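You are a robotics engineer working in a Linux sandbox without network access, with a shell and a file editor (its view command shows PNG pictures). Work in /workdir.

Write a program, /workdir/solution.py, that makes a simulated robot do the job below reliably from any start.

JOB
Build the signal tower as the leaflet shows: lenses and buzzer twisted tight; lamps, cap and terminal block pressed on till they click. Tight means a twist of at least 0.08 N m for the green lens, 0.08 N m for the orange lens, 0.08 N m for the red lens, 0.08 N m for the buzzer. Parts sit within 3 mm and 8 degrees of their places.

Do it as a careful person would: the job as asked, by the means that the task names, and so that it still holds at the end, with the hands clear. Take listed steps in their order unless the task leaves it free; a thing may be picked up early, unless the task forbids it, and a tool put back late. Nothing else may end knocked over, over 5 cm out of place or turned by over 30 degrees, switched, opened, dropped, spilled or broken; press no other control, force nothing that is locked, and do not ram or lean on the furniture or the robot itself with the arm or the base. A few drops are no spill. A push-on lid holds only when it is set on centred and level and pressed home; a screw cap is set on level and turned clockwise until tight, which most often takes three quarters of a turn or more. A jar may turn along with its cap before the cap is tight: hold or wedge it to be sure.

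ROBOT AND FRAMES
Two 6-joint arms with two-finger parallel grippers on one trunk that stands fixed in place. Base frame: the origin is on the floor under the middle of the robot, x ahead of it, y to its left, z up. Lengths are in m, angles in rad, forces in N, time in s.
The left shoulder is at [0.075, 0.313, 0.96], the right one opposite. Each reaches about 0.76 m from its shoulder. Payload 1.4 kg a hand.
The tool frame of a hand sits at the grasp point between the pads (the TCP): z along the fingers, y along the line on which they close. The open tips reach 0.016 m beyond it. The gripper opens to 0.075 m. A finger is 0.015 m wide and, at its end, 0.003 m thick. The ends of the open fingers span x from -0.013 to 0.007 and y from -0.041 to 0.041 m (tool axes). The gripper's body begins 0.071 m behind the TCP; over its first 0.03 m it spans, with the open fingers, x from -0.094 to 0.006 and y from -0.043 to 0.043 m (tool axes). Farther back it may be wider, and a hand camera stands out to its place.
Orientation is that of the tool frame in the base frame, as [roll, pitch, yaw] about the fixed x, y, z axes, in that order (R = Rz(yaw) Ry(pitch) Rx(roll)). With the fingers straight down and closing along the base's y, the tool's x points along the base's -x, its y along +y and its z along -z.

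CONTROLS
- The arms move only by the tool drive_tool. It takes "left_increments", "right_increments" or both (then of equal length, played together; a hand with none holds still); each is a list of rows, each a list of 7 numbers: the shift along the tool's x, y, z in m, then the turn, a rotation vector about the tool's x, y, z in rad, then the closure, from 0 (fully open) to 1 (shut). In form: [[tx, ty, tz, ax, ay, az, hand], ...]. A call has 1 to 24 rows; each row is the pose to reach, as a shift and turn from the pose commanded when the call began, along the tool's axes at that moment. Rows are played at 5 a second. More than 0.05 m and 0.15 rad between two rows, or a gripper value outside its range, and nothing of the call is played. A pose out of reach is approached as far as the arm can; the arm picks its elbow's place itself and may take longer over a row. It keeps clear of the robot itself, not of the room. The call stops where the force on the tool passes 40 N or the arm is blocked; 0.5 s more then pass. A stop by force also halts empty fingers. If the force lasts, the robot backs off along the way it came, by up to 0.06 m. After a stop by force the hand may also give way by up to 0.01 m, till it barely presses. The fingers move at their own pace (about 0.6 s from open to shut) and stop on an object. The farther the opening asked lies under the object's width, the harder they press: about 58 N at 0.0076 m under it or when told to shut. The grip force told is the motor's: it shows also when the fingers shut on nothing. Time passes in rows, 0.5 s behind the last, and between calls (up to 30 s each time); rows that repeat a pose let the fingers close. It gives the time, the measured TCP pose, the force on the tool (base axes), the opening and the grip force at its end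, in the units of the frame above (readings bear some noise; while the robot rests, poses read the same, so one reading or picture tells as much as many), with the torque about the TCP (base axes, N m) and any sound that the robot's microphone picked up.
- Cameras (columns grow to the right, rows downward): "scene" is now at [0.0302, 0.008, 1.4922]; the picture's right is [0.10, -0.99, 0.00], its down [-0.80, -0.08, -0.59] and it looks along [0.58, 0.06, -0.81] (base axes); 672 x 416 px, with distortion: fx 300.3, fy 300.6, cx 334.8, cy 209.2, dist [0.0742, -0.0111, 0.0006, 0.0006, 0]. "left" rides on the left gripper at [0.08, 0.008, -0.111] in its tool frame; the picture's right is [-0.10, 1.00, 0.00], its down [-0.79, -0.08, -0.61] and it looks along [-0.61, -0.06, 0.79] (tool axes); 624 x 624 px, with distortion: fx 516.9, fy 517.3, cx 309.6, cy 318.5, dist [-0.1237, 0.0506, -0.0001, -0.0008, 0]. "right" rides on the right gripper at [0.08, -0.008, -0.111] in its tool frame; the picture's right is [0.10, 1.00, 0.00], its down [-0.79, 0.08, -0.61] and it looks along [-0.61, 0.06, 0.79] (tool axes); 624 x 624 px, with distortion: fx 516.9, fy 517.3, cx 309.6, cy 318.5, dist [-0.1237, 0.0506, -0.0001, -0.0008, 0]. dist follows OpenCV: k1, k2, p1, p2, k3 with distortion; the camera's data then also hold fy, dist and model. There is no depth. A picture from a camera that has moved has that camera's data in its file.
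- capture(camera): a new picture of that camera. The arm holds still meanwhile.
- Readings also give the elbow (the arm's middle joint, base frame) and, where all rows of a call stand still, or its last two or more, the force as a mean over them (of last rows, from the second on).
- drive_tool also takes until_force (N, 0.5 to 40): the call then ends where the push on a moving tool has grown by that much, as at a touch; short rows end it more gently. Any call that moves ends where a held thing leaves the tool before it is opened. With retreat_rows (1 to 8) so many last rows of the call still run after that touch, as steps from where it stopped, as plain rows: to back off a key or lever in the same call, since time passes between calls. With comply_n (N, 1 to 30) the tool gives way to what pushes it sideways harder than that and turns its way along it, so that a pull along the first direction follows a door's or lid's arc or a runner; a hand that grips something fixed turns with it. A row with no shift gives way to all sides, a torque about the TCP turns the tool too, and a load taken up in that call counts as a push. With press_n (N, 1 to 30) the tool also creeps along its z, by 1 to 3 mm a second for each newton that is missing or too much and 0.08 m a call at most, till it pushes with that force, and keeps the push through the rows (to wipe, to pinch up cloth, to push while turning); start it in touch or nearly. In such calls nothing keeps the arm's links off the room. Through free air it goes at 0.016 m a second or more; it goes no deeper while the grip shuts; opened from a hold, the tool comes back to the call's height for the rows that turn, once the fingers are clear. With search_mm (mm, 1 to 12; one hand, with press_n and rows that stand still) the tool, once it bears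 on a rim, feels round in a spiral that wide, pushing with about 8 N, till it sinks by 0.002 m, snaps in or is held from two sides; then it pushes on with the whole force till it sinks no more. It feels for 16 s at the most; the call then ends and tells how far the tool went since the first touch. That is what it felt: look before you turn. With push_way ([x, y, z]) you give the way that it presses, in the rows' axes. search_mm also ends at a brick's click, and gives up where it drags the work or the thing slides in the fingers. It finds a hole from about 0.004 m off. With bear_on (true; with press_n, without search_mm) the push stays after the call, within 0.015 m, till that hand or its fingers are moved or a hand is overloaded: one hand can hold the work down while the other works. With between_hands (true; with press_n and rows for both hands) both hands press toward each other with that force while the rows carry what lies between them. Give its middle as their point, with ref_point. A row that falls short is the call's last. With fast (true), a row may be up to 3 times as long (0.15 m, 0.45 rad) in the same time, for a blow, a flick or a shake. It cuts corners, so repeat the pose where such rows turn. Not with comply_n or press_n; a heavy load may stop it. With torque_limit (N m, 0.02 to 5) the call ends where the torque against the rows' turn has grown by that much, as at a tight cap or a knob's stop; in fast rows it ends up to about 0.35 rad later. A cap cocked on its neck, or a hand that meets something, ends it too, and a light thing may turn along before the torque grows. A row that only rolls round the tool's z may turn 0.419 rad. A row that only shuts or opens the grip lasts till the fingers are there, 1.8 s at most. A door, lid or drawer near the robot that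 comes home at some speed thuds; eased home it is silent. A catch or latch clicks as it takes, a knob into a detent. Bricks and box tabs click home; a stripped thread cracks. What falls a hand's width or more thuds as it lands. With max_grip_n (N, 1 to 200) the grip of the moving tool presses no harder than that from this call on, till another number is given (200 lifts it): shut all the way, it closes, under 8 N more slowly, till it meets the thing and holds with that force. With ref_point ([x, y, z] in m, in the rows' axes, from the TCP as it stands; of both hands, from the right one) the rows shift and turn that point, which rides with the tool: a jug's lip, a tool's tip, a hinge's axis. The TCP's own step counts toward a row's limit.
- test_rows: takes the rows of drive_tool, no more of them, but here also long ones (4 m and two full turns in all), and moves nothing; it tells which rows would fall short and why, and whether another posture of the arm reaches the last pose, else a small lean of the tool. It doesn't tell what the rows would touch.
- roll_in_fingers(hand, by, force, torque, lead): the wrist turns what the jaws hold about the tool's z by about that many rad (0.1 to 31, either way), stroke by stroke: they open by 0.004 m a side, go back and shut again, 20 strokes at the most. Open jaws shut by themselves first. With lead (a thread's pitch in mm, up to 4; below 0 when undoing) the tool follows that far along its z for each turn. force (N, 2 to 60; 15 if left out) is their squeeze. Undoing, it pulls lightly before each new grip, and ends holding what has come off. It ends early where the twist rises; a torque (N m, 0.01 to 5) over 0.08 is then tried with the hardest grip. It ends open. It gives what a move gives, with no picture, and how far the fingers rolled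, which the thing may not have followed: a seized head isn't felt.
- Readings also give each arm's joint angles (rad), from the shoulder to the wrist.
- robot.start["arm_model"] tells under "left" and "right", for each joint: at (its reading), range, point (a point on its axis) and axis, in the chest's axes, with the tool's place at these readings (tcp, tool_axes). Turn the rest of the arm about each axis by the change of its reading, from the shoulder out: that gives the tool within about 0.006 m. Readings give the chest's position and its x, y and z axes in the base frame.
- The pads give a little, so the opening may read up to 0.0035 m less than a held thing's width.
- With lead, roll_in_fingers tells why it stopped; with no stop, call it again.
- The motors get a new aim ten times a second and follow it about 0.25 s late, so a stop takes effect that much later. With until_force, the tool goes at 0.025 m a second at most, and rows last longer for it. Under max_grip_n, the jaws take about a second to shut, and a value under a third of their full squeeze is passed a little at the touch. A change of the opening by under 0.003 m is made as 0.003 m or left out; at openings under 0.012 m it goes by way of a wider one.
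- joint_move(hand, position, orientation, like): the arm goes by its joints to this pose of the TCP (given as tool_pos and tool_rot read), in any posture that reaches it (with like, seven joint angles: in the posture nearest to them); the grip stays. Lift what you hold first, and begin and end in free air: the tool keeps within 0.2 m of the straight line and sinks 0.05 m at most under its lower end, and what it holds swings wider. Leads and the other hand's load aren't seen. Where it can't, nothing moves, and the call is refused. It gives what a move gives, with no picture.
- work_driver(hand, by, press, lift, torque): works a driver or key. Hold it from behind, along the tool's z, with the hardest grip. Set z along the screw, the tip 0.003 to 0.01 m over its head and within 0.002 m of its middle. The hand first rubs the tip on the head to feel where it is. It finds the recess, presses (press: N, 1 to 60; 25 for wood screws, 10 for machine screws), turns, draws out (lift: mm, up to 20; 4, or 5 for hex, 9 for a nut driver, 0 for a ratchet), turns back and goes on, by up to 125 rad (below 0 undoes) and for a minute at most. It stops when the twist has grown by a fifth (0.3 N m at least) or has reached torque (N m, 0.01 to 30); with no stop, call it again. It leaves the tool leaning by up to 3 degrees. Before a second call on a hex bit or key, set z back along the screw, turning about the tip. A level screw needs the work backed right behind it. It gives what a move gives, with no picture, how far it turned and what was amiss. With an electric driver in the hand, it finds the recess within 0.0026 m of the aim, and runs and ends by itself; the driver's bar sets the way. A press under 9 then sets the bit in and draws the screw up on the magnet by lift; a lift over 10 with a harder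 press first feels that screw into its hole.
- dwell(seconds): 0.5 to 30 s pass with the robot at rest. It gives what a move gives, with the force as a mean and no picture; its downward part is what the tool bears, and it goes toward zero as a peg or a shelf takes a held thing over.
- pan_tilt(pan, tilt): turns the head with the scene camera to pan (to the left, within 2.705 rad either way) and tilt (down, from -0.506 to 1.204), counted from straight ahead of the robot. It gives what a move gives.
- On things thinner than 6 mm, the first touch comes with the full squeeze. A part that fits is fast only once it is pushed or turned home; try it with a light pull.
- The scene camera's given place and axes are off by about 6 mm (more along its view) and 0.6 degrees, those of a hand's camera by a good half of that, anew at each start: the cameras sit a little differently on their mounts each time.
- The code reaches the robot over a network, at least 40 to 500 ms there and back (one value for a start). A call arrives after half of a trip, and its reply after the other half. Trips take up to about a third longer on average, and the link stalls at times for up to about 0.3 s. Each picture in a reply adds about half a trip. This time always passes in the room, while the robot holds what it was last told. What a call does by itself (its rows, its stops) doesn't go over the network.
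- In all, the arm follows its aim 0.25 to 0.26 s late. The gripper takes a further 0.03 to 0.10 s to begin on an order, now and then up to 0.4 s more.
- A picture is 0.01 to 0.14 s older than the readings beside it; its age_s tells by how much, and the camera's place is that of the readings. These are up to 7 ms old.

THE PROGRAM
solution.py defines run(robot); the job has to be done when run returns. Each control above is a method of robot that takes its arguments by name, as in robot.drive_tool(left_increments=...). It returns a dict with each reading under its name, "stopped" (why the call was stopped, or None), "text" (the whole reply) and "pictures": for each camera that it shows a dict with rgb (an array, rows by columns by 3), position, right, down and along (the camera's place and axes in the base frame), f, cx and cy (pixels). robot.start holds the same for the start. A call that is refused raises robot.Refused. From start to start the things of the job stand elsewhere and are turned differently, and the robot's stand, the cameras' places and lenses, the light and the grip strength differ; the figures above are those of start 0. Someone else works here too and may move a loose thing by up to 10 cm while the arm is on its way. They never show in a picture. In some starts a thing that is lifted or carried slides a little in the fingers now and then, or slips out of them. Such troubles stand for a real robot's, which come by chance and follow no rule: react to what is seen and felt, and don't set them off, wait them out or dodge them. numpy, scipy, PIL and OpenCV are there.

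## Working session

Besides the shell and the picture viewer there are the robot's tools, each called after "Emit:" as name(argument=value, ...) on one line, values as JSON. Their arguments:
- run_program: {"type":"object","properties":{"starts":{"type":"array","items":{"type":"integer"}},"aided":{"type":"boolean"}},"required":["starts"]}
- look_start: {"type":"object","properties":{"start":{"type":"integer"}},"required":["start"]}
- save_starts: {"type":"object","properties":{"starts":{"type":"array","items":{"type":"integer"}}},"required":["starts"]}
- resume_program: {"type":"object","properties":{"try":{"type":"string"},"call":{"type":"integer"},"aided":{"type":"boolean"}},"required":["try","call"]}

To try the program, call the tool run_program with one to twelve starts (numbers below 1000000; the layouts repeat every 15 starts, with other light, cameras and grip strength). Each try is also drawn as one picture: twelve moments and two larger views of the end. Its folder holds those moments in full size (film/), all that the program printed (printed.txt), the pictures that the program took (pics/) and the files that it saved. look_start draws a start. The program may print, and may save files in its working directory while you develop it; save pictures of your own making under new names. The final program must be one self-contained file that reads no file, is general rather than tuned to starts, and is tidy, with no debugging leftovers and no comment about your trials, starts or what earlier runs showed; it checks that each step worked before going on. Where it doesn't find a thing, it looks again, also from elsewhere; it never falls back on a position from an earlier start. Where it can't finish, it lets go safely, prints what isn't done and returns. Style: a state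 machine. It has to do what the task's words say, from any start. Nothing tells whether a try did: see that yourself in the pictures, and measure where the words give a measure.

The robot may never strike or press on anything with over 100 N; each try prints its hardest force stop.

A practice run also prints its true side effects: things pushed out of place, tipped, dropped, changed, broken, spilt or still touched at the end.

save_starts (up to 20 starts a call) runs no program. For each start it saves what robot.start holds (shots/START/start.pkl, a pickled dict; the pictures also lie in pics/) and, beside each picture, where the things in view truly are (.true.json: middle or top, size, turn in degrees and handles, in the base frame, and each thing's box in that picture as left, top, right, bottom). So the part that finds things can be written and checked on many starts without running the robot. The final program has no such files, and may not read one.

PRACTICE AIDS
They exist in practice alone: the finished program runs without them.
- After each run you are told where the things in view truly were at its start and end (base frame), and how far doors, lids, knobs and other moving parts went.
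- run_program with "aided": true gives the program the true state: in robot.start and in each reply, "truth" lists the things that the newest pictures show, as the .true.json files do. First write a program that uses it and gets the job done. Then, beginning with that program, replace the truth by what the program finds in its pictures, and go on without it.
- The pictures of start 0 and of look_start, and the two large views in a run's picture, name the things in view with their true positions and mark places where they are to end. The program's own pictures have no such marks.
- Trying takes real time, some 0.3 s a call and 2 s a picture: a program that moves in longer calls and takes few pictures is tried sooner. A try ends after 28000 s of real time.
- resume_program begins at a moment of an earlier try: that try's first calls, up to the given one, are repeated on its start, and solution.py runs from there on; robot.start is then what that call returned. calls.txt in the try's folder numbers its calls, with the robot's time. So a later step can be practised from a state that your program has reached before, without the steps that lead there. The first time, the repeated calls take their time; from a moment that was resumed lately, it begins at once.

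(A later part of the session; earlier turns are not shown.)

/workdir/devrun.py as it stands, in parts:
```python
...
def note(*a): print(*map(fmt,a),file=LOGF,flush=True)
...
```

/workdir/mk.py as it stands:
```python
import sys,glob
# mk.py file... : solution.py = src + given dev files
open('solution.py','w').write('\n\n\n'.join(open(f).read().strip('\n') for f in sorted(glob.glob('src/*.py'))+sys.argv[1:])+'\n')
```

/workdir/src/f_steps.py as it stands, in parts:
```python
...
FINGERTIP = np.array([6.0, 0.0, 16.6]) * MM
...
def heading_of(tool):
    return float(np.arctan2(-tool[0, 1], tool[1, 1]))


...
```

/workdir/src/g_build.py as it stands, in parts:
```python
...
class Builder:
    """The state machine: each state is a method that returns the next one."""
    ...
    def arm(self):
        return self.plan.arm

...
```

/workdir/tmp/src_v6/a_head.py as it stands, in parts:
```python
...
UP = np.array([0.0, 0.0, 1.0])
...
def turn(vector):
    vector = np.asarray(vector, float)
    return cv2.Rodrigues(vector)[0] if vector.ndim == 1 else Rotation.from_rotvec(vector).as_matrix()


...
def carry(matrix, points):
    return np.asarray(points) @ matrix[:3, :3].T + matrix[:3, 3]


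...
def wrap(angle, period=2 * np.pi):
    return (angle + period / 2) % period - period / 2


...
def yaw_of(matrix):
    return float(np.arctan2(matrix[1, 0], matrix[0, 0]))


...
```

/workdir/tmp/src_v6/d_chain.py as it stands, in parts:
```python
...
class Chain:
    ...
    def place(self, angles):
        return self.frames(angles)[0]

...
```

Emit:
run_program(starts=[84,85,86,87,88,89,90,91,92,93,94,95])

```text
start 84: the program ran to its end; ended at 1397 s after 537 calls; force stops 0; side effects: none; picture: runs/030_start84/film.png
truly, at the start (base frame, m): tower foot middle [0.517, -0.036, 0.765], turned -157.0 degrees; joint ring middle [0.366, -0.216, 0.769], turned -104.0 degrees; joint ring middle [0.323, -0.387, 0.769], turned -104.0 degrees; joint ring middle [0.444, -0.236, 0.769], turned -104.0 degrees; joint ring middle [0.4, -0.406, 0.769], turned -104.0 degrees; green lamp middle [0.378, 0.309, 0.774], turned -82.0 degrees; green lens middle [0.566, 0.158, 0.781], turned -82.0 degrees; orange lamp middle [0.402, 0.135, 0.774], turned -82.0 degrees; orange lens middle [0.469, 0.233, 0.781], turned -82.0 degrees; red lamp middle [0.39, 0.222, 0.774], turned -82.0 degrees; red lens middle [0.541, 0.332, 0.781], turned -82.0 degrees; buzzer middle [0.526, -0.257, 0.776], turned -104.0 degrees; tower cap middle [0.483, -0.427, 0.767], turned -104.0 degrees; terminal block middle [0.345, -0.301, 0.765], turned -104.0 degrees; tower fittings board middle [0.422, -0.321, 0.753], turned -104.0 degrees; tower parts board middle [0.469, 0.233, 0.75], turned -82.0 degrees
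truly, at the end (base frame, m): tower foot middle [0.517, -0.036, 0.765], turned -158.0 degrees; joint ring middle [0.517, -0.036, 0.82], turned -115.0 degrees; joint ring middle [0.517, -0.036, 0.894], turned -60.0 degrees; joint ring middle [0.517, -0.036, 0.782], turned -61.0 degrees; joint ring middle [0.516, -0.035, 0.857], turned -62.0 degrees; green lens middle [0.517, -0.036, 0.807], turned 77.0 degrees; orange lens middle [0.517, -0.036, 0.844], turned 71.0 degrees; red lamp middle [0.517, -0.036, 0.879], turned -105.0 degrees; red lens middle [0.517, -0.036, 0.881], turned 58.0 degrees; buzzer middle [0.517, -0.036, 0.913], turned 101.0 degrees; tower cap middle [0.517, -0.036, 0.93], turned -57.0 degrees; terminal block middle [0.456, -0.024, 0.768], turned 22.0 degrees; tower fittings board middle [0.422, -0.321, 0.753], turned -104.0 degrees; tower parts board middle [0.469, 0.233, 0.75], turned -82.0 degrees
The tower is built.

start 85: the program ran to its end; ended at 1184 s after 512 calls; force stops 0; side effects: none; picture: runs/030_start85/film.png
truly, at the start (base frame, m): tower foot middle [0.438, 0.162, 0.765], turned -89.0 degrees; joint ring middle [0.32, 0.011, 0.769], turned -89.0 degrees; joint ring middle [0.323, -0.165, 0.769], turned -89.0 degrees; joint ring middle [0.4, 0.012, 0.769], turned -89.0 degrees; joint ring middle [0.403, -0.164, 0.769], turned -89.0 degrees; green lamp middle [0.321, 0.561, 0.774], turned -77.0 degrees; green lens middle [0.522, 0.427, 0.781], turned -77.0 degrees; orange lamp middle [0.361, 0.39, 0.774], turned -77.0 degrees; orange lens middle [0.419, 0.494, 0.781], turned -77.0 degrees; red lamp middle [0.341, 0.476, 0.774], turned -77.0 degrees; red lens middle [0.482, 0.599, 0.781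], turned -77.0 degrees; buzzer middle [0.485, 0.013, 0.776], turned -89.0 degrees; tower cap middle [0.487, -0.163, 0.767], turned -89.0 degrees; terminal block middle [0.321, -0.077, 0.765], turned -89.0 degrees; tower parts board middle [0.419, 0.494, 0.75], turned -77.0 degrees; tower fittings board middle [0.401, -0.076, 0.753], turned -89.0 degrees
truly, at the end (base frame, m): tower foot middle [0.438, 0.162, 0.765], turned -90.0 degrees; joint ring middle [0.438, 0.162, 0.82], turned -38.0 degrees; joint ring middle [0.438, 0.162, 0.894], turned -20.0 degrees; joint ring middle [0.438, 0.162, 0.782], turned -56.0 degrees; joint ring middle [0.438, 0.163, 0.857], turned -54.0 degrees; green lens middle [0.438, 0.162, 0.807], turned 67.0 degrees; orange lens middle [0.438, 0.162, 0.844], turned 55.0 degrees; red lens middle [0.438, 0.162, 0.881], turned 50.0 degrees; buzzer middle [0.438, 0.162, 0.913], turned 101.0 degrees; tower cap middle [0.438, 0.162, 0.93], turned -55.0 degrees; terminal block middle [0.404, 0.11, 0.768], turned -89.0 degrees; tower parts board middle [0.419, 0.494, 0.75], turned -77.0 degrees; tower fittings board middle [0.401, -0.076, 0.753], turned -89.0 degrees
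buzzer: the left arm stopped: stopped in row 10 (left hand): the held thing left the tool; the commanded pose is now the measured one
The tower is built.

start 86: the program ran to its end; ended at 1306 s after 580 calls; force stops 0; side effects: none; picture: runs/030_start86/film.png
truly, at the start (base frame, m): tower foot middle [0.57, 0.077, 0.765], turned -40.0 degrees; joint ring middle [0.375, -0.14, 0.769], turned -85.0 degrees; joint ring middle [0.391, -0.315, 0.769], turned -85.0 degrees; joint ring middle [0.455, -0.133, 0.769], turned -85.0 degrees; joint ring middle [0.471, -0.308, 0.769], turned -85.0 degrees; green lamp middle [0.457, 0.472, 0.774], turned -86.0 degrees; green lens middle [0.634, 0.309, 0.781], turned -86.0 degrees; orange lamp middle [0.47, 0.297, 0.774], turned -86.0 degrees; orange lens middle [0.543, 0.39, 0.781], turned -86.0 degrees; red lamp middle [0.463, 0.385, 0.774], turned -86.0 degrees; red lens middle [0.621, 0.484, 0.781], turned -86.0 degrees; buzzer middle [0.539, -0.125, 0.776], turned -85.0 degrees; tower cap middle [0.555, -0.3, 0.767], turned -85.0 degrees; terminal block middle [0.383, -0.228, 0.765], turned -85.0 degrees; tower fittings board middle [0.463, -0.22, 0.753], turned -85.0 degrees; tower parts board middle [0.543, 0.39, 0.75], turned -86.0 degrees
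truly, at the end (base frame, m): tower foot middle [0.57, 0.077, 0.765], turned -40.0 degrees; joint ring middle [0.569, 0.078, 0.82], turned -41.0 degrees; joint ring middle [0.57, 0.077, 0.894], turned -53.0 degrees; joint ring middle [0.569, 0.077, 0.782], turned -59.0 degrees; joint ring middle [0.569, 0.077, 0.857], turned -54.0 degrees; green lens middle [0.57, 0.077, 0.807], turned 72.0 degrees; orange lens middle [0.57, 0.077, 0.844], turned 60.0 degrees; red lamp middle [0.57, 0.077, 0.879], turned -121.0 degrees; red lens middle [0.57, 0.077, 0.881], turned 53.0 degrees; buzzer middle [0.57, 0.077, 0.913], turned 112.0 degrees; tower cap middle [0.57, 0.077, 0.93], turned -47.0 degrees; terminal block middle [0.588, 0.018, 0.768], turned -39.0 degrees; tower fittings board middle [0.463, -0.22, 0.753], turned -85.0 degrees; tower parts board middle [0.543, 0.39, 0.75], turned -86.0 degrees
joint ring: the fingers didn't shut on it
joint ring: the fingers didn't shut on it
The tower is built.

start 87: the program ran to its end; ended at 1190 s after 566 calls; force stops 0; side effects: none; picture: runs/030_start87/film.png
truly, at the start (base frame, m): tower foot middle [0.477, 0.096, 0.765], turned -41.0 degrees; joint ring middle [0.485, -0.115, 0.769], turned -109.0 degrees; joint ring middle [0.427, -0.281, 0.769], turned -109.0 degrees; joint ring middle [0.561, -0.141, 0.769], turned -109.0 degrees; joint ring middle [0.503, -0.307, 0.769], turned -109.0 degrees; green lamp middle [0.468, 0.518, 0.774], turned -95.0 degrees; orange lamp middle [0.453, 0.342, 0.774], turned -95.0 degrees; orange lens middle [0.54, 0.423, 0.781], turned -95.0 degrees; red lamp middle [0.461, 0.43, 0.774], turned -95.0 degrees; red lens middle [0.632, 0.504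, 0.781], turned -95.0 degrees; buzzer middle [0.641, -0.169, 0.776], turned -109.0 degrees; tower cap middle [0.584, -0.335, 0.767], turned -109.0 degrees; terminal block middle [0.456, -0.198, 0.765], turned -109.0 degrees; tower fittings board middle [0.532, -0.224, 0.753], turned -109.0 degrees; tower parts board middle [0.54, 0.423, 0.75], turned -95.0 degrees
truly, at the end (base frame, m): tower foot middle [0.475, 0.096, 0.765], turned -44.0 degrees; joint ring middle [0.475, 0.096, 0.857], turned -50.0 degrees; joint ring middle [0.475, 0.096, 0.82], turned -106.0 degrees; joint ring middle [0.475, 0.096, 0.894], turned -50.0 degrees; green lens middle [0.475, 0.096, 0.807], turned 45.0 degrees; orange lens middle [0.475, 0.096, 0.844], turned 42.0 degrees; red lamp middle [0.475, 0.096, 0.879], turned -142.0 degrees; red lens middle [0.475, 0.096, 0.881], turned 37.0 degrees; buzzer middle [0.475, 0.096, 0.913], turned 100.0 degrees; tower cap middle [0.475, 0.096, 0.93], turned -61.0 degrees; terminal block middle [0.489, 0.035, 0.768], turned -44.0 degrees; tower fittings board middle [0.532, -0.224, 0.753], turned -109.0 degrees; tower parts board middle [0.54, 0.423, 0.75], turned -95.0 degrees
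The tower is built.

start 88: the program ran to its end; ended at 1531 s after 597 calls; force stops 0; side effects: none; picture: runs/030_start88/film.png
truly, at the start (base frame, m): tower foot middle [0.57, 0.03, 0.765], turned 36.0 degrees; joint ring middle [0.464, -0.145, 0.769], turned -113.0 degrees; joint ring middle [0.394, -0.306, 0.769], turned -113.0 degrees; joint ring middle [0.538, -0.177, 0.769], turned -113.0 degrees; joint ring middle [0.468, -0.338, 0.769], turned -113.0 degrees; green lamp middle [0.421, 0.371, 0.774], turned -79.0 degrees; green lens middle [0.617, 0.231, 0.781], turned -79.0 degrees; orange lamp middle [0.455, 0.199, 0.774], turned -79.0 degrees; orange lens middle [0.517, 0.3, 0.781], turned -79.0 degrees; red lamp middle [0.438, 0.285, 0.774], turned -79.0 degrees; red lens middle [0.583, 0.403, 0.781], turned -79.0 degrees; buzzer middle [0.615, -0.21, 0.776], turned -113.0 degrees; tower cap middle [0.545, -0.372, 0.767], turned -113.0 degrees; terminal block middle [0.429, -0.225, 0.765], turned -113.0 degrees; tower fittings board middle [0.502, -0.257, 0.753], turned -113.0 degrees; tower parts board middle [0.517, 0.3, 0.75], turned -79.0 degrees
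truly, at the end (base frame, m): tower foot middle [0.569, 0.031, 0.765], turned 32.0 degrees; joint ring middle [0.569, 0.031, 0.857], turned -58.0 degrees; joint ring middle [0.569, 0.031, 0.82], turned -116.0 degrees; joint ring middle [0.568, 0.031, 0.894], turned -59.0 degrees; green lens middle [0.569, 0.031, 0.807], turned 77.0 degrees; orange lens middle [0.569, 0.031, 0.844], turned 71.0 degrees; red lamp middle [0.568, 0.03, 0.879], turned -106.0 degrees; red lens middle [0.569, 0.031, 0.881], turned 60.0 degrees; buzzer middle [0.569, 0.031, 0.913], turned 90.0 degrees; tower cap middle [0.569, 0.031, 0.93], turned -71.0 degrees; terminal block middle [0.631, 0.03, 0.768], turned -147.0 degrees; tower fittings board middle [0.502, -0.257, 0.753], turned -113.0 degrees; tower parts board middle [0.517, 0.3, 0.75], turned -79.0 degrees
The tower is built.

start 89: the program ran to its end; ended at 1127 s after 521 calls; force stops 0; side effects: none; picture: runs/030_start89/film.png
truly, at the start (base frame, m): tower foot middle [0.488, 0.16, 0.765], turned 161.0 degrees; joint ring middle [0.334, -0.022, 0.769], turned -89.0 degrees; joint ring middle [0.337, -0.197, 0.769], turned -89.0 degrees; joint ring middle [0.414, -0.02, 0.769], turned -89.0 degrees; joint ring middle [0.417, -0.196, 0.769], turned -89.0 degrees; green lamp middle [0.365, 0.51, 0.774], turned -84.0 degrees; green lens middle [0.548, 0.353, 0.781], turned -84.0 degrees; orange lamp middle [0.384, 0.335, 0.774], turned -84.0 degrees; orange lens middle [0.454, 0.431, 0.781], turned -84.0 degrees; red lamp middle [0.374, 0.422, 0.774], turned -84.0 degrees; red lens middle [0.529, 0.528, 0.781], turned -84.0 degrees; buzzer middle [0.499, -0.018, 0.776], turned -89.0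 degrees; tower cap middle [0.502, -0.194, 0.767], turned -89.0 degrees; terminal block middle [0.335, -0.109, 0.765], turned -89.0 degrees; tower fittings board middle [0.415, -0.108, 0.753], turned -89.0 degrees; tower parts board middle [0.454, 0.431, 0.75], turned -84.0 degrees
truly, at the end (base frame, m): tower foot middle [0.487, 0.161, 0.765], turned 158.0 degrees; joint ring middle [0.487, 0.161, 0.82], turned -28.0 degrees; joint ring middle [0.487, 0.161, 0.894], turned -18.0 degrees; joint ring middle [0.487, 0.161, 0.782], turned -55.0 degrees; joint ring middle [0.487, 0.161, 0.857], turned -42.0 degrees; green lens middle [0.487, 0.161, 0.807], turned 69.0 degrees; orange lens middle [0.487, 0.161, 0.844], turned 58.0 degrees; red lens middle [0.487, 0.161, 0.881], turned 51.0 degrees; buzzer middle [0.487, 0.161, 0.913], turned 110.0 degrees; tower cap middle [0.487, 0.161, 0.93], turned -56.0 degrees; terminal block middle [0.452, 0.212, 0.768], turned -23.0 degrees; tower parts board middle [0.454, 0.431, 0.75], turned -84.0 degrees; tower fittings board middle [0.415, -0.108, 0.753], turned -89.0 degrees
The tower is built.

start 90: the program ran to its end; ended at 1190 s after 549 calls; force stops 0; side effects: none; picture: runs/030_start90/film.png
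truly, at the start (base frame, m): tower foot middle [0.528, 0.088, 0.765], turned 159.0 degrees; joint ring middle [0.44, -0.107, 0.769], turned -76.0 degrees; joint ring middle [0.483, -0.278, 0.769], turned -76.0 degrees; joint ring middle [0.517, -0.088, 0.769], turned -76.0 degrees; joint ring middle [0.561, -0.258, 0.769], turned -76.0 degrees; green lamp middle [0.474, 0.488, 0.774], turned -84.0 degrees; green lens middle [0.657, 0.33, 0.781], turned -84.0 degrees; orange lamp middle [0.492, 0.313, 0.774], turned -84.0 degrees; orange lens middle [0.563, 0.409, 0.781], turned -84.0 degrees; red lamp middle [0.483, 0.4, 0.774], turned -84.0 degrees; red lens middle [0.638, 0.505, 0.781], turned -84.0 degrees; buzzer middle [0.6, -0.067, 0.776], turned -76.0 degrees; tower cap middle [0.643, -0.238, 0.767], turned -76.0 degrees; terminal block middle [0.461, -0.192, 0.765], turned -76.0 degrees; tower parts board middle [0.563, 0.409, 0.75], turned -84.0 degrees; tower fittings board middle [0.539, -0.173, 0.753], turned -76.0 degrees
truly, at the end (base frame, m): tower foot middle [0.528, 0.088, 0.765], turned 158.0 degrees; joint ring middle [0.528, 0.089, 0.82], turned -60.0 degrees; joint ring middle [0.528, 0.089, 0.894], turned -50.0 degrees; joint ring middle [0.527, 0.088, 0.782], turned -60.0 degrees; joint ring middle [0.528, 0.089, 0.857], turned -43.0 degrees; green lens middle [0.528, 0.088, 0.807], turned 67.0 degrees; orange lens middle [0.528, 0.088, 0.844], turned 57.0 degrees; red lamp middle [0.528, 0.089, 0.879], turned -124.0 degrees; red lens middle [0.528, 0.088, 0.881], turned 53.0 degrees; buzzer middle [0.528, 0.088, 0.913], turned 120.0 degrees; tower cap middle [0.528, 0.088, 0.93], turned -43.0 degrees; terminal block middle [0.492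, 0.139, 0.768], turned -22.0 degrees; tower parts board middle [0.563, 0.409, 0.75], turned -84.0 degrees; tower fittings board middle [0.539, -0.173, 0.753], turned -76.0 degrees
The tower is built.

start 91: the program ran to its end; ended at 1436 s after 668 calls; force stops 0; side effects: none; picture: runs/030_start91/film.png
truly, at the start (base frame, m): tower foot middle [0.527, 0.091, 0.765], turned -75.0 degrees; joint ring middle [0.362, -0.21, 0.769], turned -63.0 degrees; joint ring middle [0.441, -0.367, 0.769], turned -63.0 degrees; joint ring middle [0.433, -0.174, 0.769], turned -63.0 degrees; joint ring middle [0.512, -0.331, 0.769], turned -63.0 degrees; green lamp middle [0.384, 0.463, 0.774], turned -91.0 degrees; green lens middle [0.546, 0.285, 0.781], turned -91.0 degrees; orange lamp middle [0.381, 0.287, 0.774], turned -91.0 degrees; orange lens middle [0.462, 0.374, 0.781], turned -91.0 degrees; red lamp middle [0.382, 0.375, 0.774], turned -91.0 degrees; red lens middle [0.549, 0.46, 0.781], turned -91.0 degrees; buzzer middle [0.509, -0.136, 0.776], turned -63.0 degrees; tower cap middle [0.588, -0.293, 0.767], turned -63.0 degrees; terminal block middle [0.401, -0.288, 0.765], turned -63.0 degrees; tower parts board middle [0.462, 0.374, 0.75], turned -91.0 degrees; tower fittings board middle [0.473, -0.252, 0.753], turned -63.0 degrees
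truly, at the end (base frame, m): tower foot middle [0.513, 0.08, 0.765], turned -76.0 degrees; joint ring middle [0.512, 0.08, 0.82], turned -50.0 degrees; joint ring middle [0.512, 0.08, 0.894], turned 6.0 degrees; green lens middle [0.513, 0.08, 0.807], turned 64.0 degrees; orange lens middle [0.513, 0.08, 0.844], turned 52.0 degrees; red lens middle [0.513, 0.08, 0.881], turned 45.0 degrees; buzzer middle [0.513, 0.08, 0.913], turned 136.0 degrees; tower cap middle [0.513, 0.08, 0.93], turned -24.0 degrees; terminal block middle [0.492, 0.022, 0.768], turned -75.0 degrees; tower fittings board middle [0.473, -0.252, 0.753], turned -63.0 degrees; tower parts board middle [0.462, 0.374, 0.75], turned -91.0 degrees
terminal block: it isn't home
terminal block: it isn't home
The tower is built.

start 92: the program ran to its end; ended at 1174 s after 553 calls; force stops 0; side effects: none; picture: runs/030_start92/film.png
truly, at the start (base frame, m): tower foot middle [0.506, 0.043, 0.765], turned -104.0 degrees; joint ring middle [0.382, -0.191, 0.769], turned -74.0 degrees; joint ring middle [0.429, -0.36, 0.769], turned -74.0 degrees; joint ring middle [0.46, -0.169, 0.769], turned -74.0 degrees; joint ring middle [0.506, -0.339, 0.769], turned -74.0 degrees; green lamp middle [0.382, 0.385, 0.774], turned -91.0 degrees; green lens middle [0.545, 0.206, 0.781], turned -91.0 degrees; orange lamp middle [0.38, 0.209, 0.774], turned -91.0 degrees; orange lens middle [0.461, 0.295, 0.781], turned -91.0 degrees; red lamp middle [0.381, 0.297, 0.774], turned -91.0 degrees; red lens middle [0.547, 0.382, 0.781], turned -91.0 degrees; buzzer middle [0.541, -0.146, 0.776], turned -74.0 degrees; tower cap middle [0.588, -0.316, 0.767], turned -74.0 degrees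; terminal block middle [0.406, -0.275, 0.765], turned -74.0 degrees; tower fittings board middle [0.483, -0.254, 0.753], turned -74.0 degrees; tower parts board middle [0.461, 0.295, 0.75], turned -91.0 degrees
truly, at the end (base frame, m): tower foot middle [0.505, 0.043, 0.765], turned -106.0 degrees; joint ring middle [0.505, 0.044, 0.82], turned -53.0 degrees; joint ring middle [0.505, 0.043, 0.894], turned -53.0 degrees; joint ring middle [0.505, 0.043, 0.782], turned -55.0 degrees; joint ring middle [0.505, 0.043, 0.857], turned -52.0 degrees; green lens middle [0.505, 0.043, 0.807], turned 69.0 degrees; orange lens middle [0.505, 0.043, 0.844], turned 60.0 degrees; red lamp middle [0.505, 0.043, 0.879], turned -121.0 degrees; red lens middle [0.505, 0.043, 0.881], turned 49.0 degrees; buzzer middle [0.505, 0.043, 0.913], turned 125.0 degrees; tower cap middle [0.505, 0.043, 0.93], turned -36.0 degrees; terminal block middle [0.458, 0.002, 0.768], turned -106.0 degrees; tower fittings board middle [0.483, -0.254, 0.753], turned -74.0 degrees; tower parts board middle [0.461, 0.295, 0.75], turned -91.0 degrees
The tower is built.

start 93: the program ran to its end; ended at 1328 s after 557 calls; force stops 0; side effects: none; picture: runs/030_start93/film.png
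truly, at the start (base frame, m): tower foot middle [0.555, 0.013, 0.765], turned -5.0 degrees; joint ring middle [0.363, -0.243, 0.769], turned -66.0 degrees; joint ring middle [0.433, -0.404, 0.769], turned -66.0 degrees; joint ring middle [0.436, -0.211, 0.769], turned -66.0 degrees; joint ring middle [0.506, -0.373, 0.769], turned -66.0 degrees; green lamp middle [0.463, 0.366, 0.774], turned -85.0 degrees; green lens middle [0.641, 0.204, 0.781], turned -85.0 degrees; orange lamp middle [0.477, 0.19, 0.774], turned -85.0 degrees; orange lens middle [0.549, 0.285, 0.781], turned -85.0 degrees; red lamp middle [0.47, 0.278, 0.774], turned -85.0 degrees; red lens middle [0.627, 0.379, 0.781], turned -85.0 degrees; buzzer middle [0.514, -0.177, 0.776], turned -66.0 degrees; tower cap middle [0.584, -0.338, 0.767], turned -66.0 degrees; terminal block middle [0.398, -0.324, 0.765], turned -66.0 degrees; tower fittings board middle [0.471, -0.292, 0.753], turned -66.0 degrees; tower parts board middle [0.549, 0.285, 0.75], turned -85.0 degrees
truly, at the end (base frame, m): tower foot middle [0.555, 0.014, 0.765], turned -6.0 degrees; joint ring middle [0.555, 0.013, 0.82], turned -58.0 degrees; joint ring middle [0.555, 0.014, 0.857], turned -2.0 degrees; green lens middle [0.555, 0.014, 0.807], turned 73.0 degrees; orange lens middle [0.555, 0.014, 0.844], turned 67.0 degrees; red lamp middle [0.555, 0.014, 0.879], turned -112.0 degrees; red lens middle [0.555, 0.014, 0.881], turned 56.0 degrees; buzzer middle [0.555, 0.014, 0.913], turned 130.0 degrees; tower cap middle [0.555, 0.014, 0.93], turned -30.0 degrees; terminal block middle [0.603, -0.025, 0.768], turned -5.0 degrees; tower fittings board middle [0.471, -0.292, 0.753], turned -66.0 degrees; tower parts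 board middle [0.549, 0.285, 0.75], turned -85.0 degrees
The tower is built.

start 94: the program ran to its end; ended at 1253 s after 565 calls; force stops 0; side effects: none; picture: runs/030_start94/film.png
truly, at the start (base frame, m): tower foot middle [0.422, 0.141, 0.765], turned 67.0 degrees; joint ring middle [0.407, -0.098, 0.769], turned -107.0 degrees; joint ring middle [0.356, -0.266, 0.769], turned -107.0 degrees; joint ring middle [0.483, -0.121, 0.769], turned -107.0 degrees; joint ring middle [0.433, -0.289, 0.769], turned -107.0 degrees; green lamp middle [0.397, 0.518, 0.774], turned -97.0 degrees; green lens middle [0.54, 0.324, 0.781], turned -97.0 degrees; orange lamp middle [0.376, 0.343, 0.774], turned -97.0 degrees; orange lens middle [0.466, 0.421, 0.781], turned -97.0 degrees; red lamp middle [0.387, 0.431, 0.774], turned -97.0 degrees; red lens middle [0.561, 0.498, 0.781], turned -97.0 degrees; buzzer middle [0.565, -0.145, 0.776], turned -107.0 degrees; tower cap middle [0.514, -0.314, 0.767], turned -107.0 degrees; terminal block middle [0.382, -0.182, 0.765], turned -107.0 degrees; tower parts board middle [0.466, 0.421, 0.75], turned -97.0 degrees; tower fittings board middle [0.458, -0.205, 0.753], turned -107.0 degrees
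truly, at the end (base frame, m): tower foot middle [0.421, 0.141, 0.765], turned 66.0 degrees; joint ring middle [0.421, 0.141, 0.782], turned -96.0 degrees; joint ring middle [0.421, 0.142, 0.857], turned -40.0 degrees; joint ring middle [0.421, 0.141, 0.82], turned -95.0 degrees; joint ring middle [0.421, 0.141, 0.894], turned -40.0 degrees; green lens middle [0.421, 0.141, 0.807], turned 55.0 degrees; orange lens middle [0.421, 0.141, 0.844], turned 42.0 degrees; red lamp middle [0.421, 0.141, 0.879], turned -143.0 degrees; red lens middle [0.421, 0.141, 0.881], turned 38.0 degrees; buzzer middle [0.421, 0.141, 0.913], turned 106.0 degrees; tower cap middle [0.421, 0.141, 0.93], turned -55.0 degrees; terminal block middle [0.474, 0.175, 0.768], turned -113.0 degrees; tower fittings board middle [0.458, -0.205, 0.753], turned -107.0 degrees; tower parts board middle [0.466, 0.421, 0.75], turned -97.0 degrees
terminal block: it isn't home
The tower is built.

start 95: the program ran to its end; ended at 1211 s after 529 calls; force stops 0; side effects: none; picture: runs/030_start95/film.png
truly, at the start (base frame, m): tower foot middle [0.502, 0.197, 0.765], turned 89.0 degrees; joint ring middle [0.355, 0.052, 0.769], turned -99.0 degrees; joint ring middle [0.327, -0.122, 0.769], turned -99.0 degrees; joint ring middle [0.434, 0.039, 0.769], turned -99.0 degrees; joint ring middle [0.406, -0.134, 0.769], turned -99.0 degrees; green lamp middle [0.418, 0.546, 0.774], turned -89.0 degrees; green lens middle [0.585, 0.371, 0.781], turned -89.0 degrees; orange lamp middle [0.42, 0.37, 0.774], turned -89.0 degrees; orange lens middle [0.499, 0.458, 0.781], turned -89.0 degrees; red lamp middle [0.419, 0.458, 0.774], turned -89.0 degrees; red lens middle [0.583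, 0.547, 0.781], turned -89.0 degrees; buzzer middle [0.518, 0.026, 0.776], turned -99.0 degrees; tower cap middle [0.49, -0.148, 0.767], turned -99.0 degrees; terminal block middle [0.341, -0.035, 0.765], turned -99.0 degrees; tower fittings board middle [0.42, -0.048, 0.753], turned -99.0 degrees; tower parts board middle [0.499, 0.458, 0.75], turned -89.0 degrees
truly, at the end (base frame, m): tower foot middle [0.5, 0.198, 0.765], turned 84.0 degrees; joint ring middle [0.5, 0.198, 0.82], turned -50.0 degrees; joint ring middle [0.5, 0.197, 0.894], turned -31.0 degrees; joint ring middle [0.5, 0.198, 0.782], turned -108.0 degrees; joint ring middle [0.499, 0.198, 0.857], turned -49.0 degrees; green lens middle [0.5, 0.198, 0.807], turned 66.0 degrees; orange lens middle [0.5, 0.198, 0.844], turned 63.0 degrees; red lens middle [0.5, 0.198, 0.881], turned 51.0 degrees; buzzer middle [0.5, 0.198, 0.913], turned 98.0 degrees; tower cap middle [0.5, 0.198, 0.93], turned -66.0 degrees; terminal block middle [0.539, 0.246, 0.768], turned -95.0 degrees; tower parts board middle [0.499, 0.458, 0.75], turned -89.0 degrees; tower fittings board middle [0.42, -0.048, 0.753], turned -99.0 degrees
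The tower is built.
```

View /workdir/runs/030_start86/film.png

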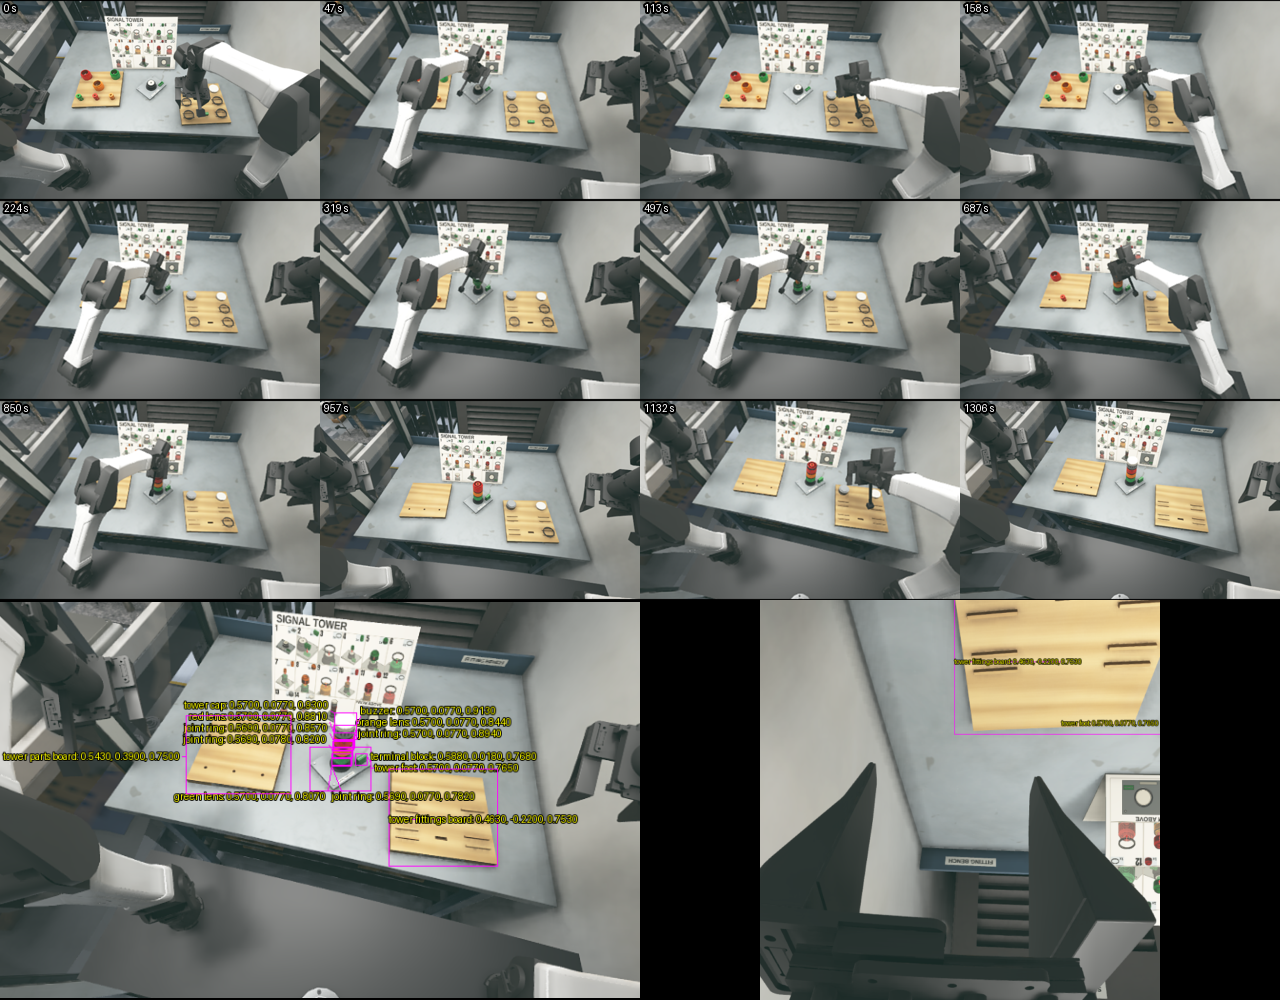

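```bash
cd /workdir && ls runs/030_start86 runs/030_start86/film; ls runs/030_start86/pics | wc -l; head -5 runs/030_start86/calls.txt | cut -c1-300; ls runs/030_start86/pics | grep scene
```

```text
runs/030_start86:
calls.txt
film
film.png
pics
printed.txt
solution.py

runs/030_start86/film:
00_0s.png
01_47s.png
02_113s.png
03_158s.png
04_224s.png
05_319s.png
06_497s.png
07_687s.png
08_850s.png
09_957s.png
10_1132s.png
11_1306s.png
192
1 1.4 s joint_move
2 2.5 s drive_tool
3 3.7 s joint_move
4 4.9 s drive_tool
5 6.0 s pan_tilt
000_scene.json
000_scene.png
007_scene.json
007_scene.png
498_scene.json
498_scene.png
517_scene.json
517_scene.png
```

```bash
cd /workdir && ls runs/030_start86/pics | grep png | awk -F_ '$1>470 && $1<545' | tr '\n' ' '; sed -n 478,535p runs/030_start86/calls.txt | tr '\n' ';'; cat mont.py
```

```text
474_left.png 480_right.png 483_right.png 486_right.png 498_scene.png 501_right.png 504_right.png 507_right.png 517_scene.png 521_right.png 524_right.png 527_right.png 537_right.png 544_right.png 478 1077.7 s drive_tool;479 1079.0 s drive_tool;480 1082.0 s drive_tool;481 1087.6 s drive_tool;482 1093.0 s drive_tool;483 1097.2 s drive_tool;484 1097.3 s capture;485 1104.1 s drive_tool;486 1105.3 s drive_tool;487 1106.5 s drive_tool;488 1107.7 s drive_tool;489 1108.8 s drive_tool;490 1110.0 s drive_tool;491 1110.1 s capture;492 1114.9 s drive_tool;493 1116.5 s drive_tool;494 1117.6 s drive_tool;495 1118.8 s drive_tool;496 1121.2 s drive_tool;497 1121.2 s capture;498 1132.5 s drive_tool;499 1135.5 s drive_tool;500 1135.5 s capture;501 1137.7 s drive_tool;502 1139.7 s drive_tool;503 1139.8 s capture;504 1142.5 s drive_tool;505 1143.6 s drive_tool;506 1145.0 s drive_tool;507 1146.4 s drive_tool;508 1148.2 s drive_tool;509 1153.7 s drive_tool;510 1157.3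 s drive_tool;511 1157.3 s capture;512 1164.2 s drive_tool;513 1165.4 s drive_tool;514 1166.6 s drive_tool;515 1167.8 s drive_tool;516 1167.8 s capture;517 1172.3 s drive_tool;518 1173.9 s drive_tool;519 1175.0 s drive_tool;520 1177.3 s drive_tool;521 1178.7 s drive_tool;522 1183.2 s drive_tool;523 1184.4 s drive_tool;524 1185.6 s drive_tool;525 1189.0 s drive_tool;526 1190.4 s drive_tool;527 1194.8 s drive_tool;528 1196.0 s drive_tool;529 1197.2 s drive_tool;530 1200.4 s drive_tool;531 1201.8 s drive_tool;532 1206.2 s drive_tool;533 1207.4 s drive_tool;534 1208.5 s drive_tool;535 1211.8 s drive_tool;import sys,cv2,numpy as np
# mont.py out cols scale rot files...
out,cols,sc,rot=sys.argv[1],int(sys.argv[2]),float(sys.argv[3]),int(sys.argv[4])
ims=[]
for f in sys.argv[5:]:
    im=cv2.imread(f)
    if rot and im.shape[0]==im.shape[1]: im=im[::-1,::-1].copy()
    im=cv2.resize(im,None,fx=sc,fy=sc,interpolation=cv2.INTER_AREA if sc<1 else cv2.INTER_CUBIC)
    cv2.putText(im,f.split('/')[-1][:-4],(3,14),0,0.5,(255,0,255),1); ims.append(im)
H=max(i.shape[0] for i in ims);W=max(i.shape[1] for i in ims)
ims=[np.pad(i,((0,H-i.shape[0]),(0,W-i.shape[1]),(0,0))) for i in ims]
while len(ims)%cols: ims.append(ims[0]*0)
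cv2.imwrite(out,np.vstack([np.hstack(ims[i:i+cols]) for i in range(0,len(ims),cols)]))
```

```bash
cd /workdir && P=runs/030_start86/pics; python3 mont.py tmp/a.png 3 0.7 1 $P/480_right.png $P/483_right.png $P/486_right.png $P/501_right.png $P/504_right.png $P/507_right.png $P/521_right.png $P/524_right.png $P/527_right.png
```

```text
(no output)
```

View /workdir/tmp/a.png

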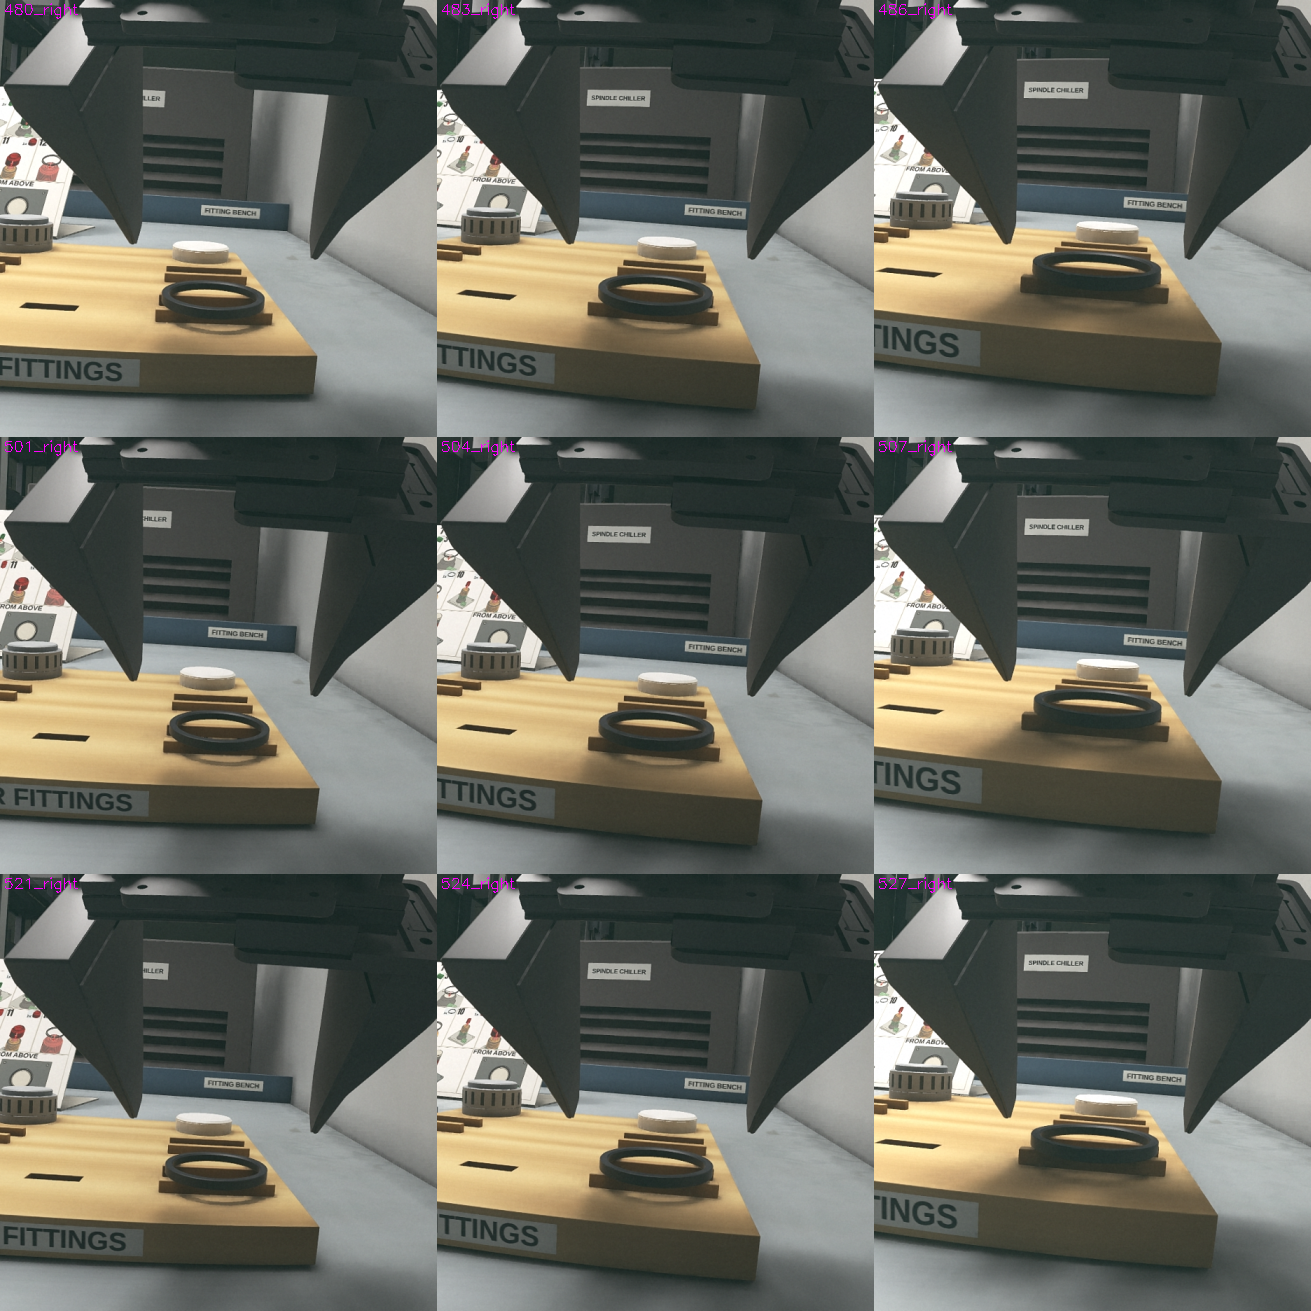

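```bash
cd /workdir && cat >> devrun.py <<'E'

_take_hold=Builder.take_hold
def take_hold(self,place):
    try: _take_hold(self,place)
    finally:
        h=turn(UP*heading_of(self.arm.tool)); tip=carry(self.arm.tool,FINGERTIP)
        note('   hold w',self.arm.opening*1e3,'tip-part (heading frame)',h.T@(tip-place[:3,3]),'pitch',self.plan.pitch,'take-yaw',np.degrees(wrap(heading_of(self.arm.tool)-yaw_of(place),np.pi)))
Builder.take_hold=take_hold
E
python3 mk.py devrun.py; grep -c "didn't shut" runs/02[0-9]*/printed.txt | grep -v ':0'
```

```text
runs/028_start74/printed.txt:1
runs/029_start77/printed.txt:2
```

Emit:
run_program(starts=[86])

```text
start 86: the program ran to its end; ended at 1113 s after 561 calls; force stops 0; side effects: none; picture: runs/031_start86/film.png
truly, at the start (base frame, m): tower foot middle [0.57, 0.077, 0.765], turned -40.0 degrees; joint ring middle [0.375, -0.14, 0.769], turned -85.0 degrees; joint ring middle [0.391, -0.315, 0.769], turned -85.0 degrees; joint ring middle [0.455, -0.133, 0.769], turned -85.0 degrees; joint ring middle [0.471, -0.308, 0.769], turned -85.0 degrees; green lamp middle [0.457, 0.472, 0.774], turned -86.0 degrees; green lens middle [0.634, 0.309, 0.781], turned -86.0 degrees; orange lamp middle [0.47, 0.297, 0.774], turned -86.0 degrees; orange lens middle [0.543, 0.39, 0.781], turned -86.0 degrees; red lamp middle [0.463, 0.385, 0.774], turned -86.0 degrees; red lens middle [0.621, 0.484, 0.781], turned -86.0 degrees; buzzer middle [0.539, -0.125, 0.776], turned -85.0 degrees; tower cap middle [0.555, -0.3, 0.767], turned -85.0 degrees; terminal block middle [0.383, -0.228, 0.765], turned -85.0 degrees; tower fittings board middle [0.463, -0.22, 0.753], turned -85.0 degrees; tower parts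 board middle [0.543, 0.39, 0.75], turned -86.0 degrees
truly, at the end (base frame, m): tower foot middle [0.57, 0.077, 0.765], turned -40.0 degrees; joint ring middle [0.569, 0.077, 0.82], turned -41.0 degrees; joint ring middle [0.57, 0.077, 0.894], turned -54.0 degrees; joint ring middle [0.57, 0.078, 0.782], turned -59.0 degrees; joint ring middle [0.57, 0.077, 0.857], turned -54.0 degrees; green lens middle [0.57, 0.077, 0.807], turned 70.0 degrees; orange lens middle [0.57, 0.077, 0.844], turned 60.0 degrees; red lamp middle [0.57, 0.077, 0.879], turned -124.0 degrees; red lens middle [0.57, 0.077, 0.881], turned 53.0 degrees; buzzer middle [0.57, 0.077, 0.913], turned 115.0 degrees; tower cap middle [0.57, 0.077, 0.93], turned -46.0 degrees; terminal block middle [0.588, 0.018, 0.768], turned -39.0 degrees; tower fittings board middle [0.463, -0.22, 0.753], turned -85.0 degrees; tower parts board middle [0.543, 0.39, 0.75], turned -86.0 degrees
The tower is built.
```

```bash
cd /workdir && grep "hold w" runs/031_start86/dev.txt; echo; awk '/## choose 10/,/## bring 10/' runs/031_start86/dev.txt | grep -v "stops so far" | cut -c1-160; echo; grep -B12 -A1 "didn't shut" runs/028_start74/dev.txt | cut -c1-160;  grep -B6 "didn't shut" runs/029_start77/dev.txt | cut -c1-160
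```

```text
   hold w 32.5 tip-part (heading frame) [-2.0 0.1 -11.4] pitch 0.75 take-yaw -89.4
   hold w 54.6 tip-part (heading frame) [-5.1 0.2 -9.8] pitch 0.55 take-yaw 34.3
   hold w 24.8 tip-part (heading frame) [-1.5 -0.2 -28.6] pitch 0.5 take-yaw 23.5
   hold w 55.6 tip-part (heading frame) [-0.4 0.4 -32.3] pitch 0.55 take-yaw 0.648
   hold w 54.9 tip-part (heading frame) [-5.0 -0.1 -10.0] pitch 0.5 take-yaw 17.1
   hold w 25.2 tip-part (heading frame) [-1.9 0.3 -28.4] pitch 0.55 take-yaw -1.4
   hold w 55.3 tip-part (heading frame) [-2.4 1.7 -33.4] pitch 0.55 take-yaw 10.2
   hold w 55.3 tip-part (heading frame) [-3.5 -1.0 -10.7] pitch 0.8 take-yaw -89.8
   hold w 25.2 tip-part (heading frame) [-1.4 -0.2 -27.7] pitch 0.6 take-yaw 11.1
   hold w 54.9 tip-part (heading frame) [-3.3 0.8 -34.7] pitch 0.65 take-yaw 17.7
   hold w 55.3 tip-part (heading frame) [-3.6 0.4 -9.4] pitch 0.85 take-yaw -89.8
   hold w 55.3 tip-part (heading frame) [-1.8 -0.1 -24.8] pitch 0.85 take-yaw 19.2
   hold w 54.9 tip-part (heading frame) [-2.8 -0.1 -11.4] pitch 0.85 take-yaw -0.917

## choose 10 joint ring call 444 foot [573.6 73.6]
  plan right 0.85 -0.0723 0.629 part [389.1 -323.8 772.0] 0
## approach 10 joint ring call 444 foot [573.6 73.6]
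  fit 134 see_part [3.7 5.9 0.5|-0.4 0.4 -0.0] sup 0.90 sc 0.59 n 319 0.6s
  fit 135 approach [-0.1 0.1 -0.1|-1.0 -0.2 -84.9] sup 0.88 sc 0.70 n 137 1.0s
  fit 136 see_part [-0.0 0.4 -0.0|-0.3 0.3 0.0] sup 0.85 sc 0.56 n 348 0.3s
  plan right 0.85 0.0898 0.629 part [392.8 -317.8 772.1] -1.48
## take 10 joint ring call 453 foot [573.6 73.6]
  fit 137 see_part [-0.7 0.0 -0.2|-0.3 0.2 -0.0] sup 0.84 sc 0.51 n 387 0.4s
  settle 1 [-0.1 0.7 0.7|-0.1 -0.2 0.0] trim [0.0 0.0 0.0]
   hold w 55.3 tip-part (heading frame) [-3.6 0.4 -9.4] pitch 0.85 take-yaw -89.8
    take [-183.2 -391.1 -101.1|-0.1 0.4 -30.8] F [-0.2, 0.4, -1.9] Tz -0.02 w 0.0553 14.8
## bring 10 joint ring call 460 foot [573.6 73.6]

  !! 353 drive_tool ['right hand out of reach, approached as far as the arm can: row 12 (row 12: the arm would m'] tool [343.7 -217.3 925.5] w 0.0749
  fit 115 see_part [-8.5 23.2 34.7|2.6 -2.3 0.0] sup 0.61 sc 0.31 n 350 0.9s
  fit 116 approach [-0.8 -0.8 -0.7|-3.9 -3.9 90.3] sup 0.74 sc 0.48 n 185 1.4s
  !! 356 drive_tool ['right hand out of reach, approached as far as the arm can: row 2 (row 2: the arm would mee'] tool [344.2 -190.6 841.9] w 0.0749
  fit 117 see_part [-7.6 2.0 2.3|1.0 -2.3 -0.0] sup 0.85 sc 0.65 n 377 0.5s
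  plan right 0.75 0.00961 0.821 part [365.7 -193.7 773.1] 1.6
## take 7 joint ring call 357 foot [492.4 164.5]
  fit 118 see_part [1.0 0.2 0.2|0.7 -1.7 -0.0] sup 0.84 sc 0.63 n 418 0.6s
  !! 362 drive_tool ['right hand out of reach, approached as far as the arm can: row 4 (row 4: the arm would mee'] tool [361.7 -191.0 804.0] w 0.0749
  !! 363 drive_tool ['right hand out of reach, approached as far as the arm can: row 2 (row 2: the arm would mee'] tool [359.3 -192.0 799.1] w 0.0749
  !! 364 drive_tool ['right hand out of reach, approached as far as the arm can: row 2 (row 2: the arm would mee'] tool [359.3 -192.0 799.0] w 0.0749
  settle 5 [4.1 0.8 19.1|0.2 0.2 -0.1] trim [-12.0 -7.1 -12.0]
  XX take 7 joint ring Setback("the fingers didn't shut on it")
## recover 7 joint ring call 369 foot [492.4 164.5]
  fit 72 approach [-0.2 -1.9 -1.6|0.6 -0.2 -74.1] sup 0.71 sc 0.51 n 168 1.7s
  fit 73 see_part [-0.4 -0.5 -0.0|-0.2 0.1 0.0] sup 0.82 sc 0.63 n 346 0.6s
  plan right 0.45 0.277 0.633 part [385.8 -188.2 772.1] -1.29
## take 4 joint ring call 241 foot [506.6 27.6]
  fit 74 see_part [-0.1 -0.3 -0.2|-0.1 0.1 0.0] sup 0.86 sc 0.62 n 399 0.6s
  settle 3 [0.7 0.1 -0.2|0.2 -0.2 -0.3] trim [-0.6 -0.0 -2.1]
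  XX take 4 joint ring Setback("the fingers didn't shut on it")
--
  fit 76 approach [-0.4 -2.1 -1.5|0.6 -0.6 -74.5] sup 0.88 sc 0.61 n 173 1.8s
  fit 77 see_part [-0.5 0.0 -0.1|-0.2 0.1 0.0] sup 0.84 sc 0.64 n 347 0.7s
  plan right 0.45 0.271 0.632 part [387.1 -192.4 772.0] -1.3
## take 4 joint ring call 258 foot [507.3 27.5]
  fit 78 see_part [-0.2 -0.4 -0.2|-0.2 0.0 -0.0] sup 0.83 sc 0.60 n 411 0.6s
  settle 2 [-0.2 0.1 -0.2|-0.1 0.0 0.0] trim [0.1 -0.1 -1.4]
  XX take 4 joint ring Setback("the fingers didn't shut on it")
```

```bash
cd /workdir && P=runs/030_start91/pics; ls $P | grep png | head -40 | tr '\n' ' '; ls $P | grep scene.png; python3 - <<'E'
import cv2,glob,numpy as np
fs=sorted(glob.glob('/workdir/runs/030_start91/pics/*scene.png'))[1:]+sorted(glob.glob('/workdir/runs/030_start91/film/*.png'))[:6]
ims=[]
for f in fs[:8]:
    im=cv2.resize(cv2.imread(f),(672,416))[60:300,130:530].copy(); cv2.putText(im,f.split('/')[-1],(3,14),0,0.5,(255,0,255),1); ims.append(im)
while len(ims)%3: ims.append(ims[0]*0)
cv2.imwrite('/workdir/tmp/a.png',np.vstack([np.hstack(ims[i:i+3]) for i in range(0,len(ims),3)]))
E
```

```text
000_left.png 000_right.png 000_scene.png 007_scene.png 011_left.png 012_left.png 015_left.png 017_left.png 020_left.png 026_right.png 027_right.png 030_right.png 033_right.png 035_right.png 042_right.png 045_right.png 048_right.png 057_right.png 065_right.png 072_right.png 075_right.png 079_right.png 113_right.png 115_right.png 125_right.png 129_right.png 159_right.png 161_right.png 167_right.png 196_right.png 203_left.png 209_right.png 212_right.png 221_right.png 225_right.png 232_right.png 236_left.png 239_left.png 242_left.png 249_left.png 000_scene.png
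007_scene.png
```

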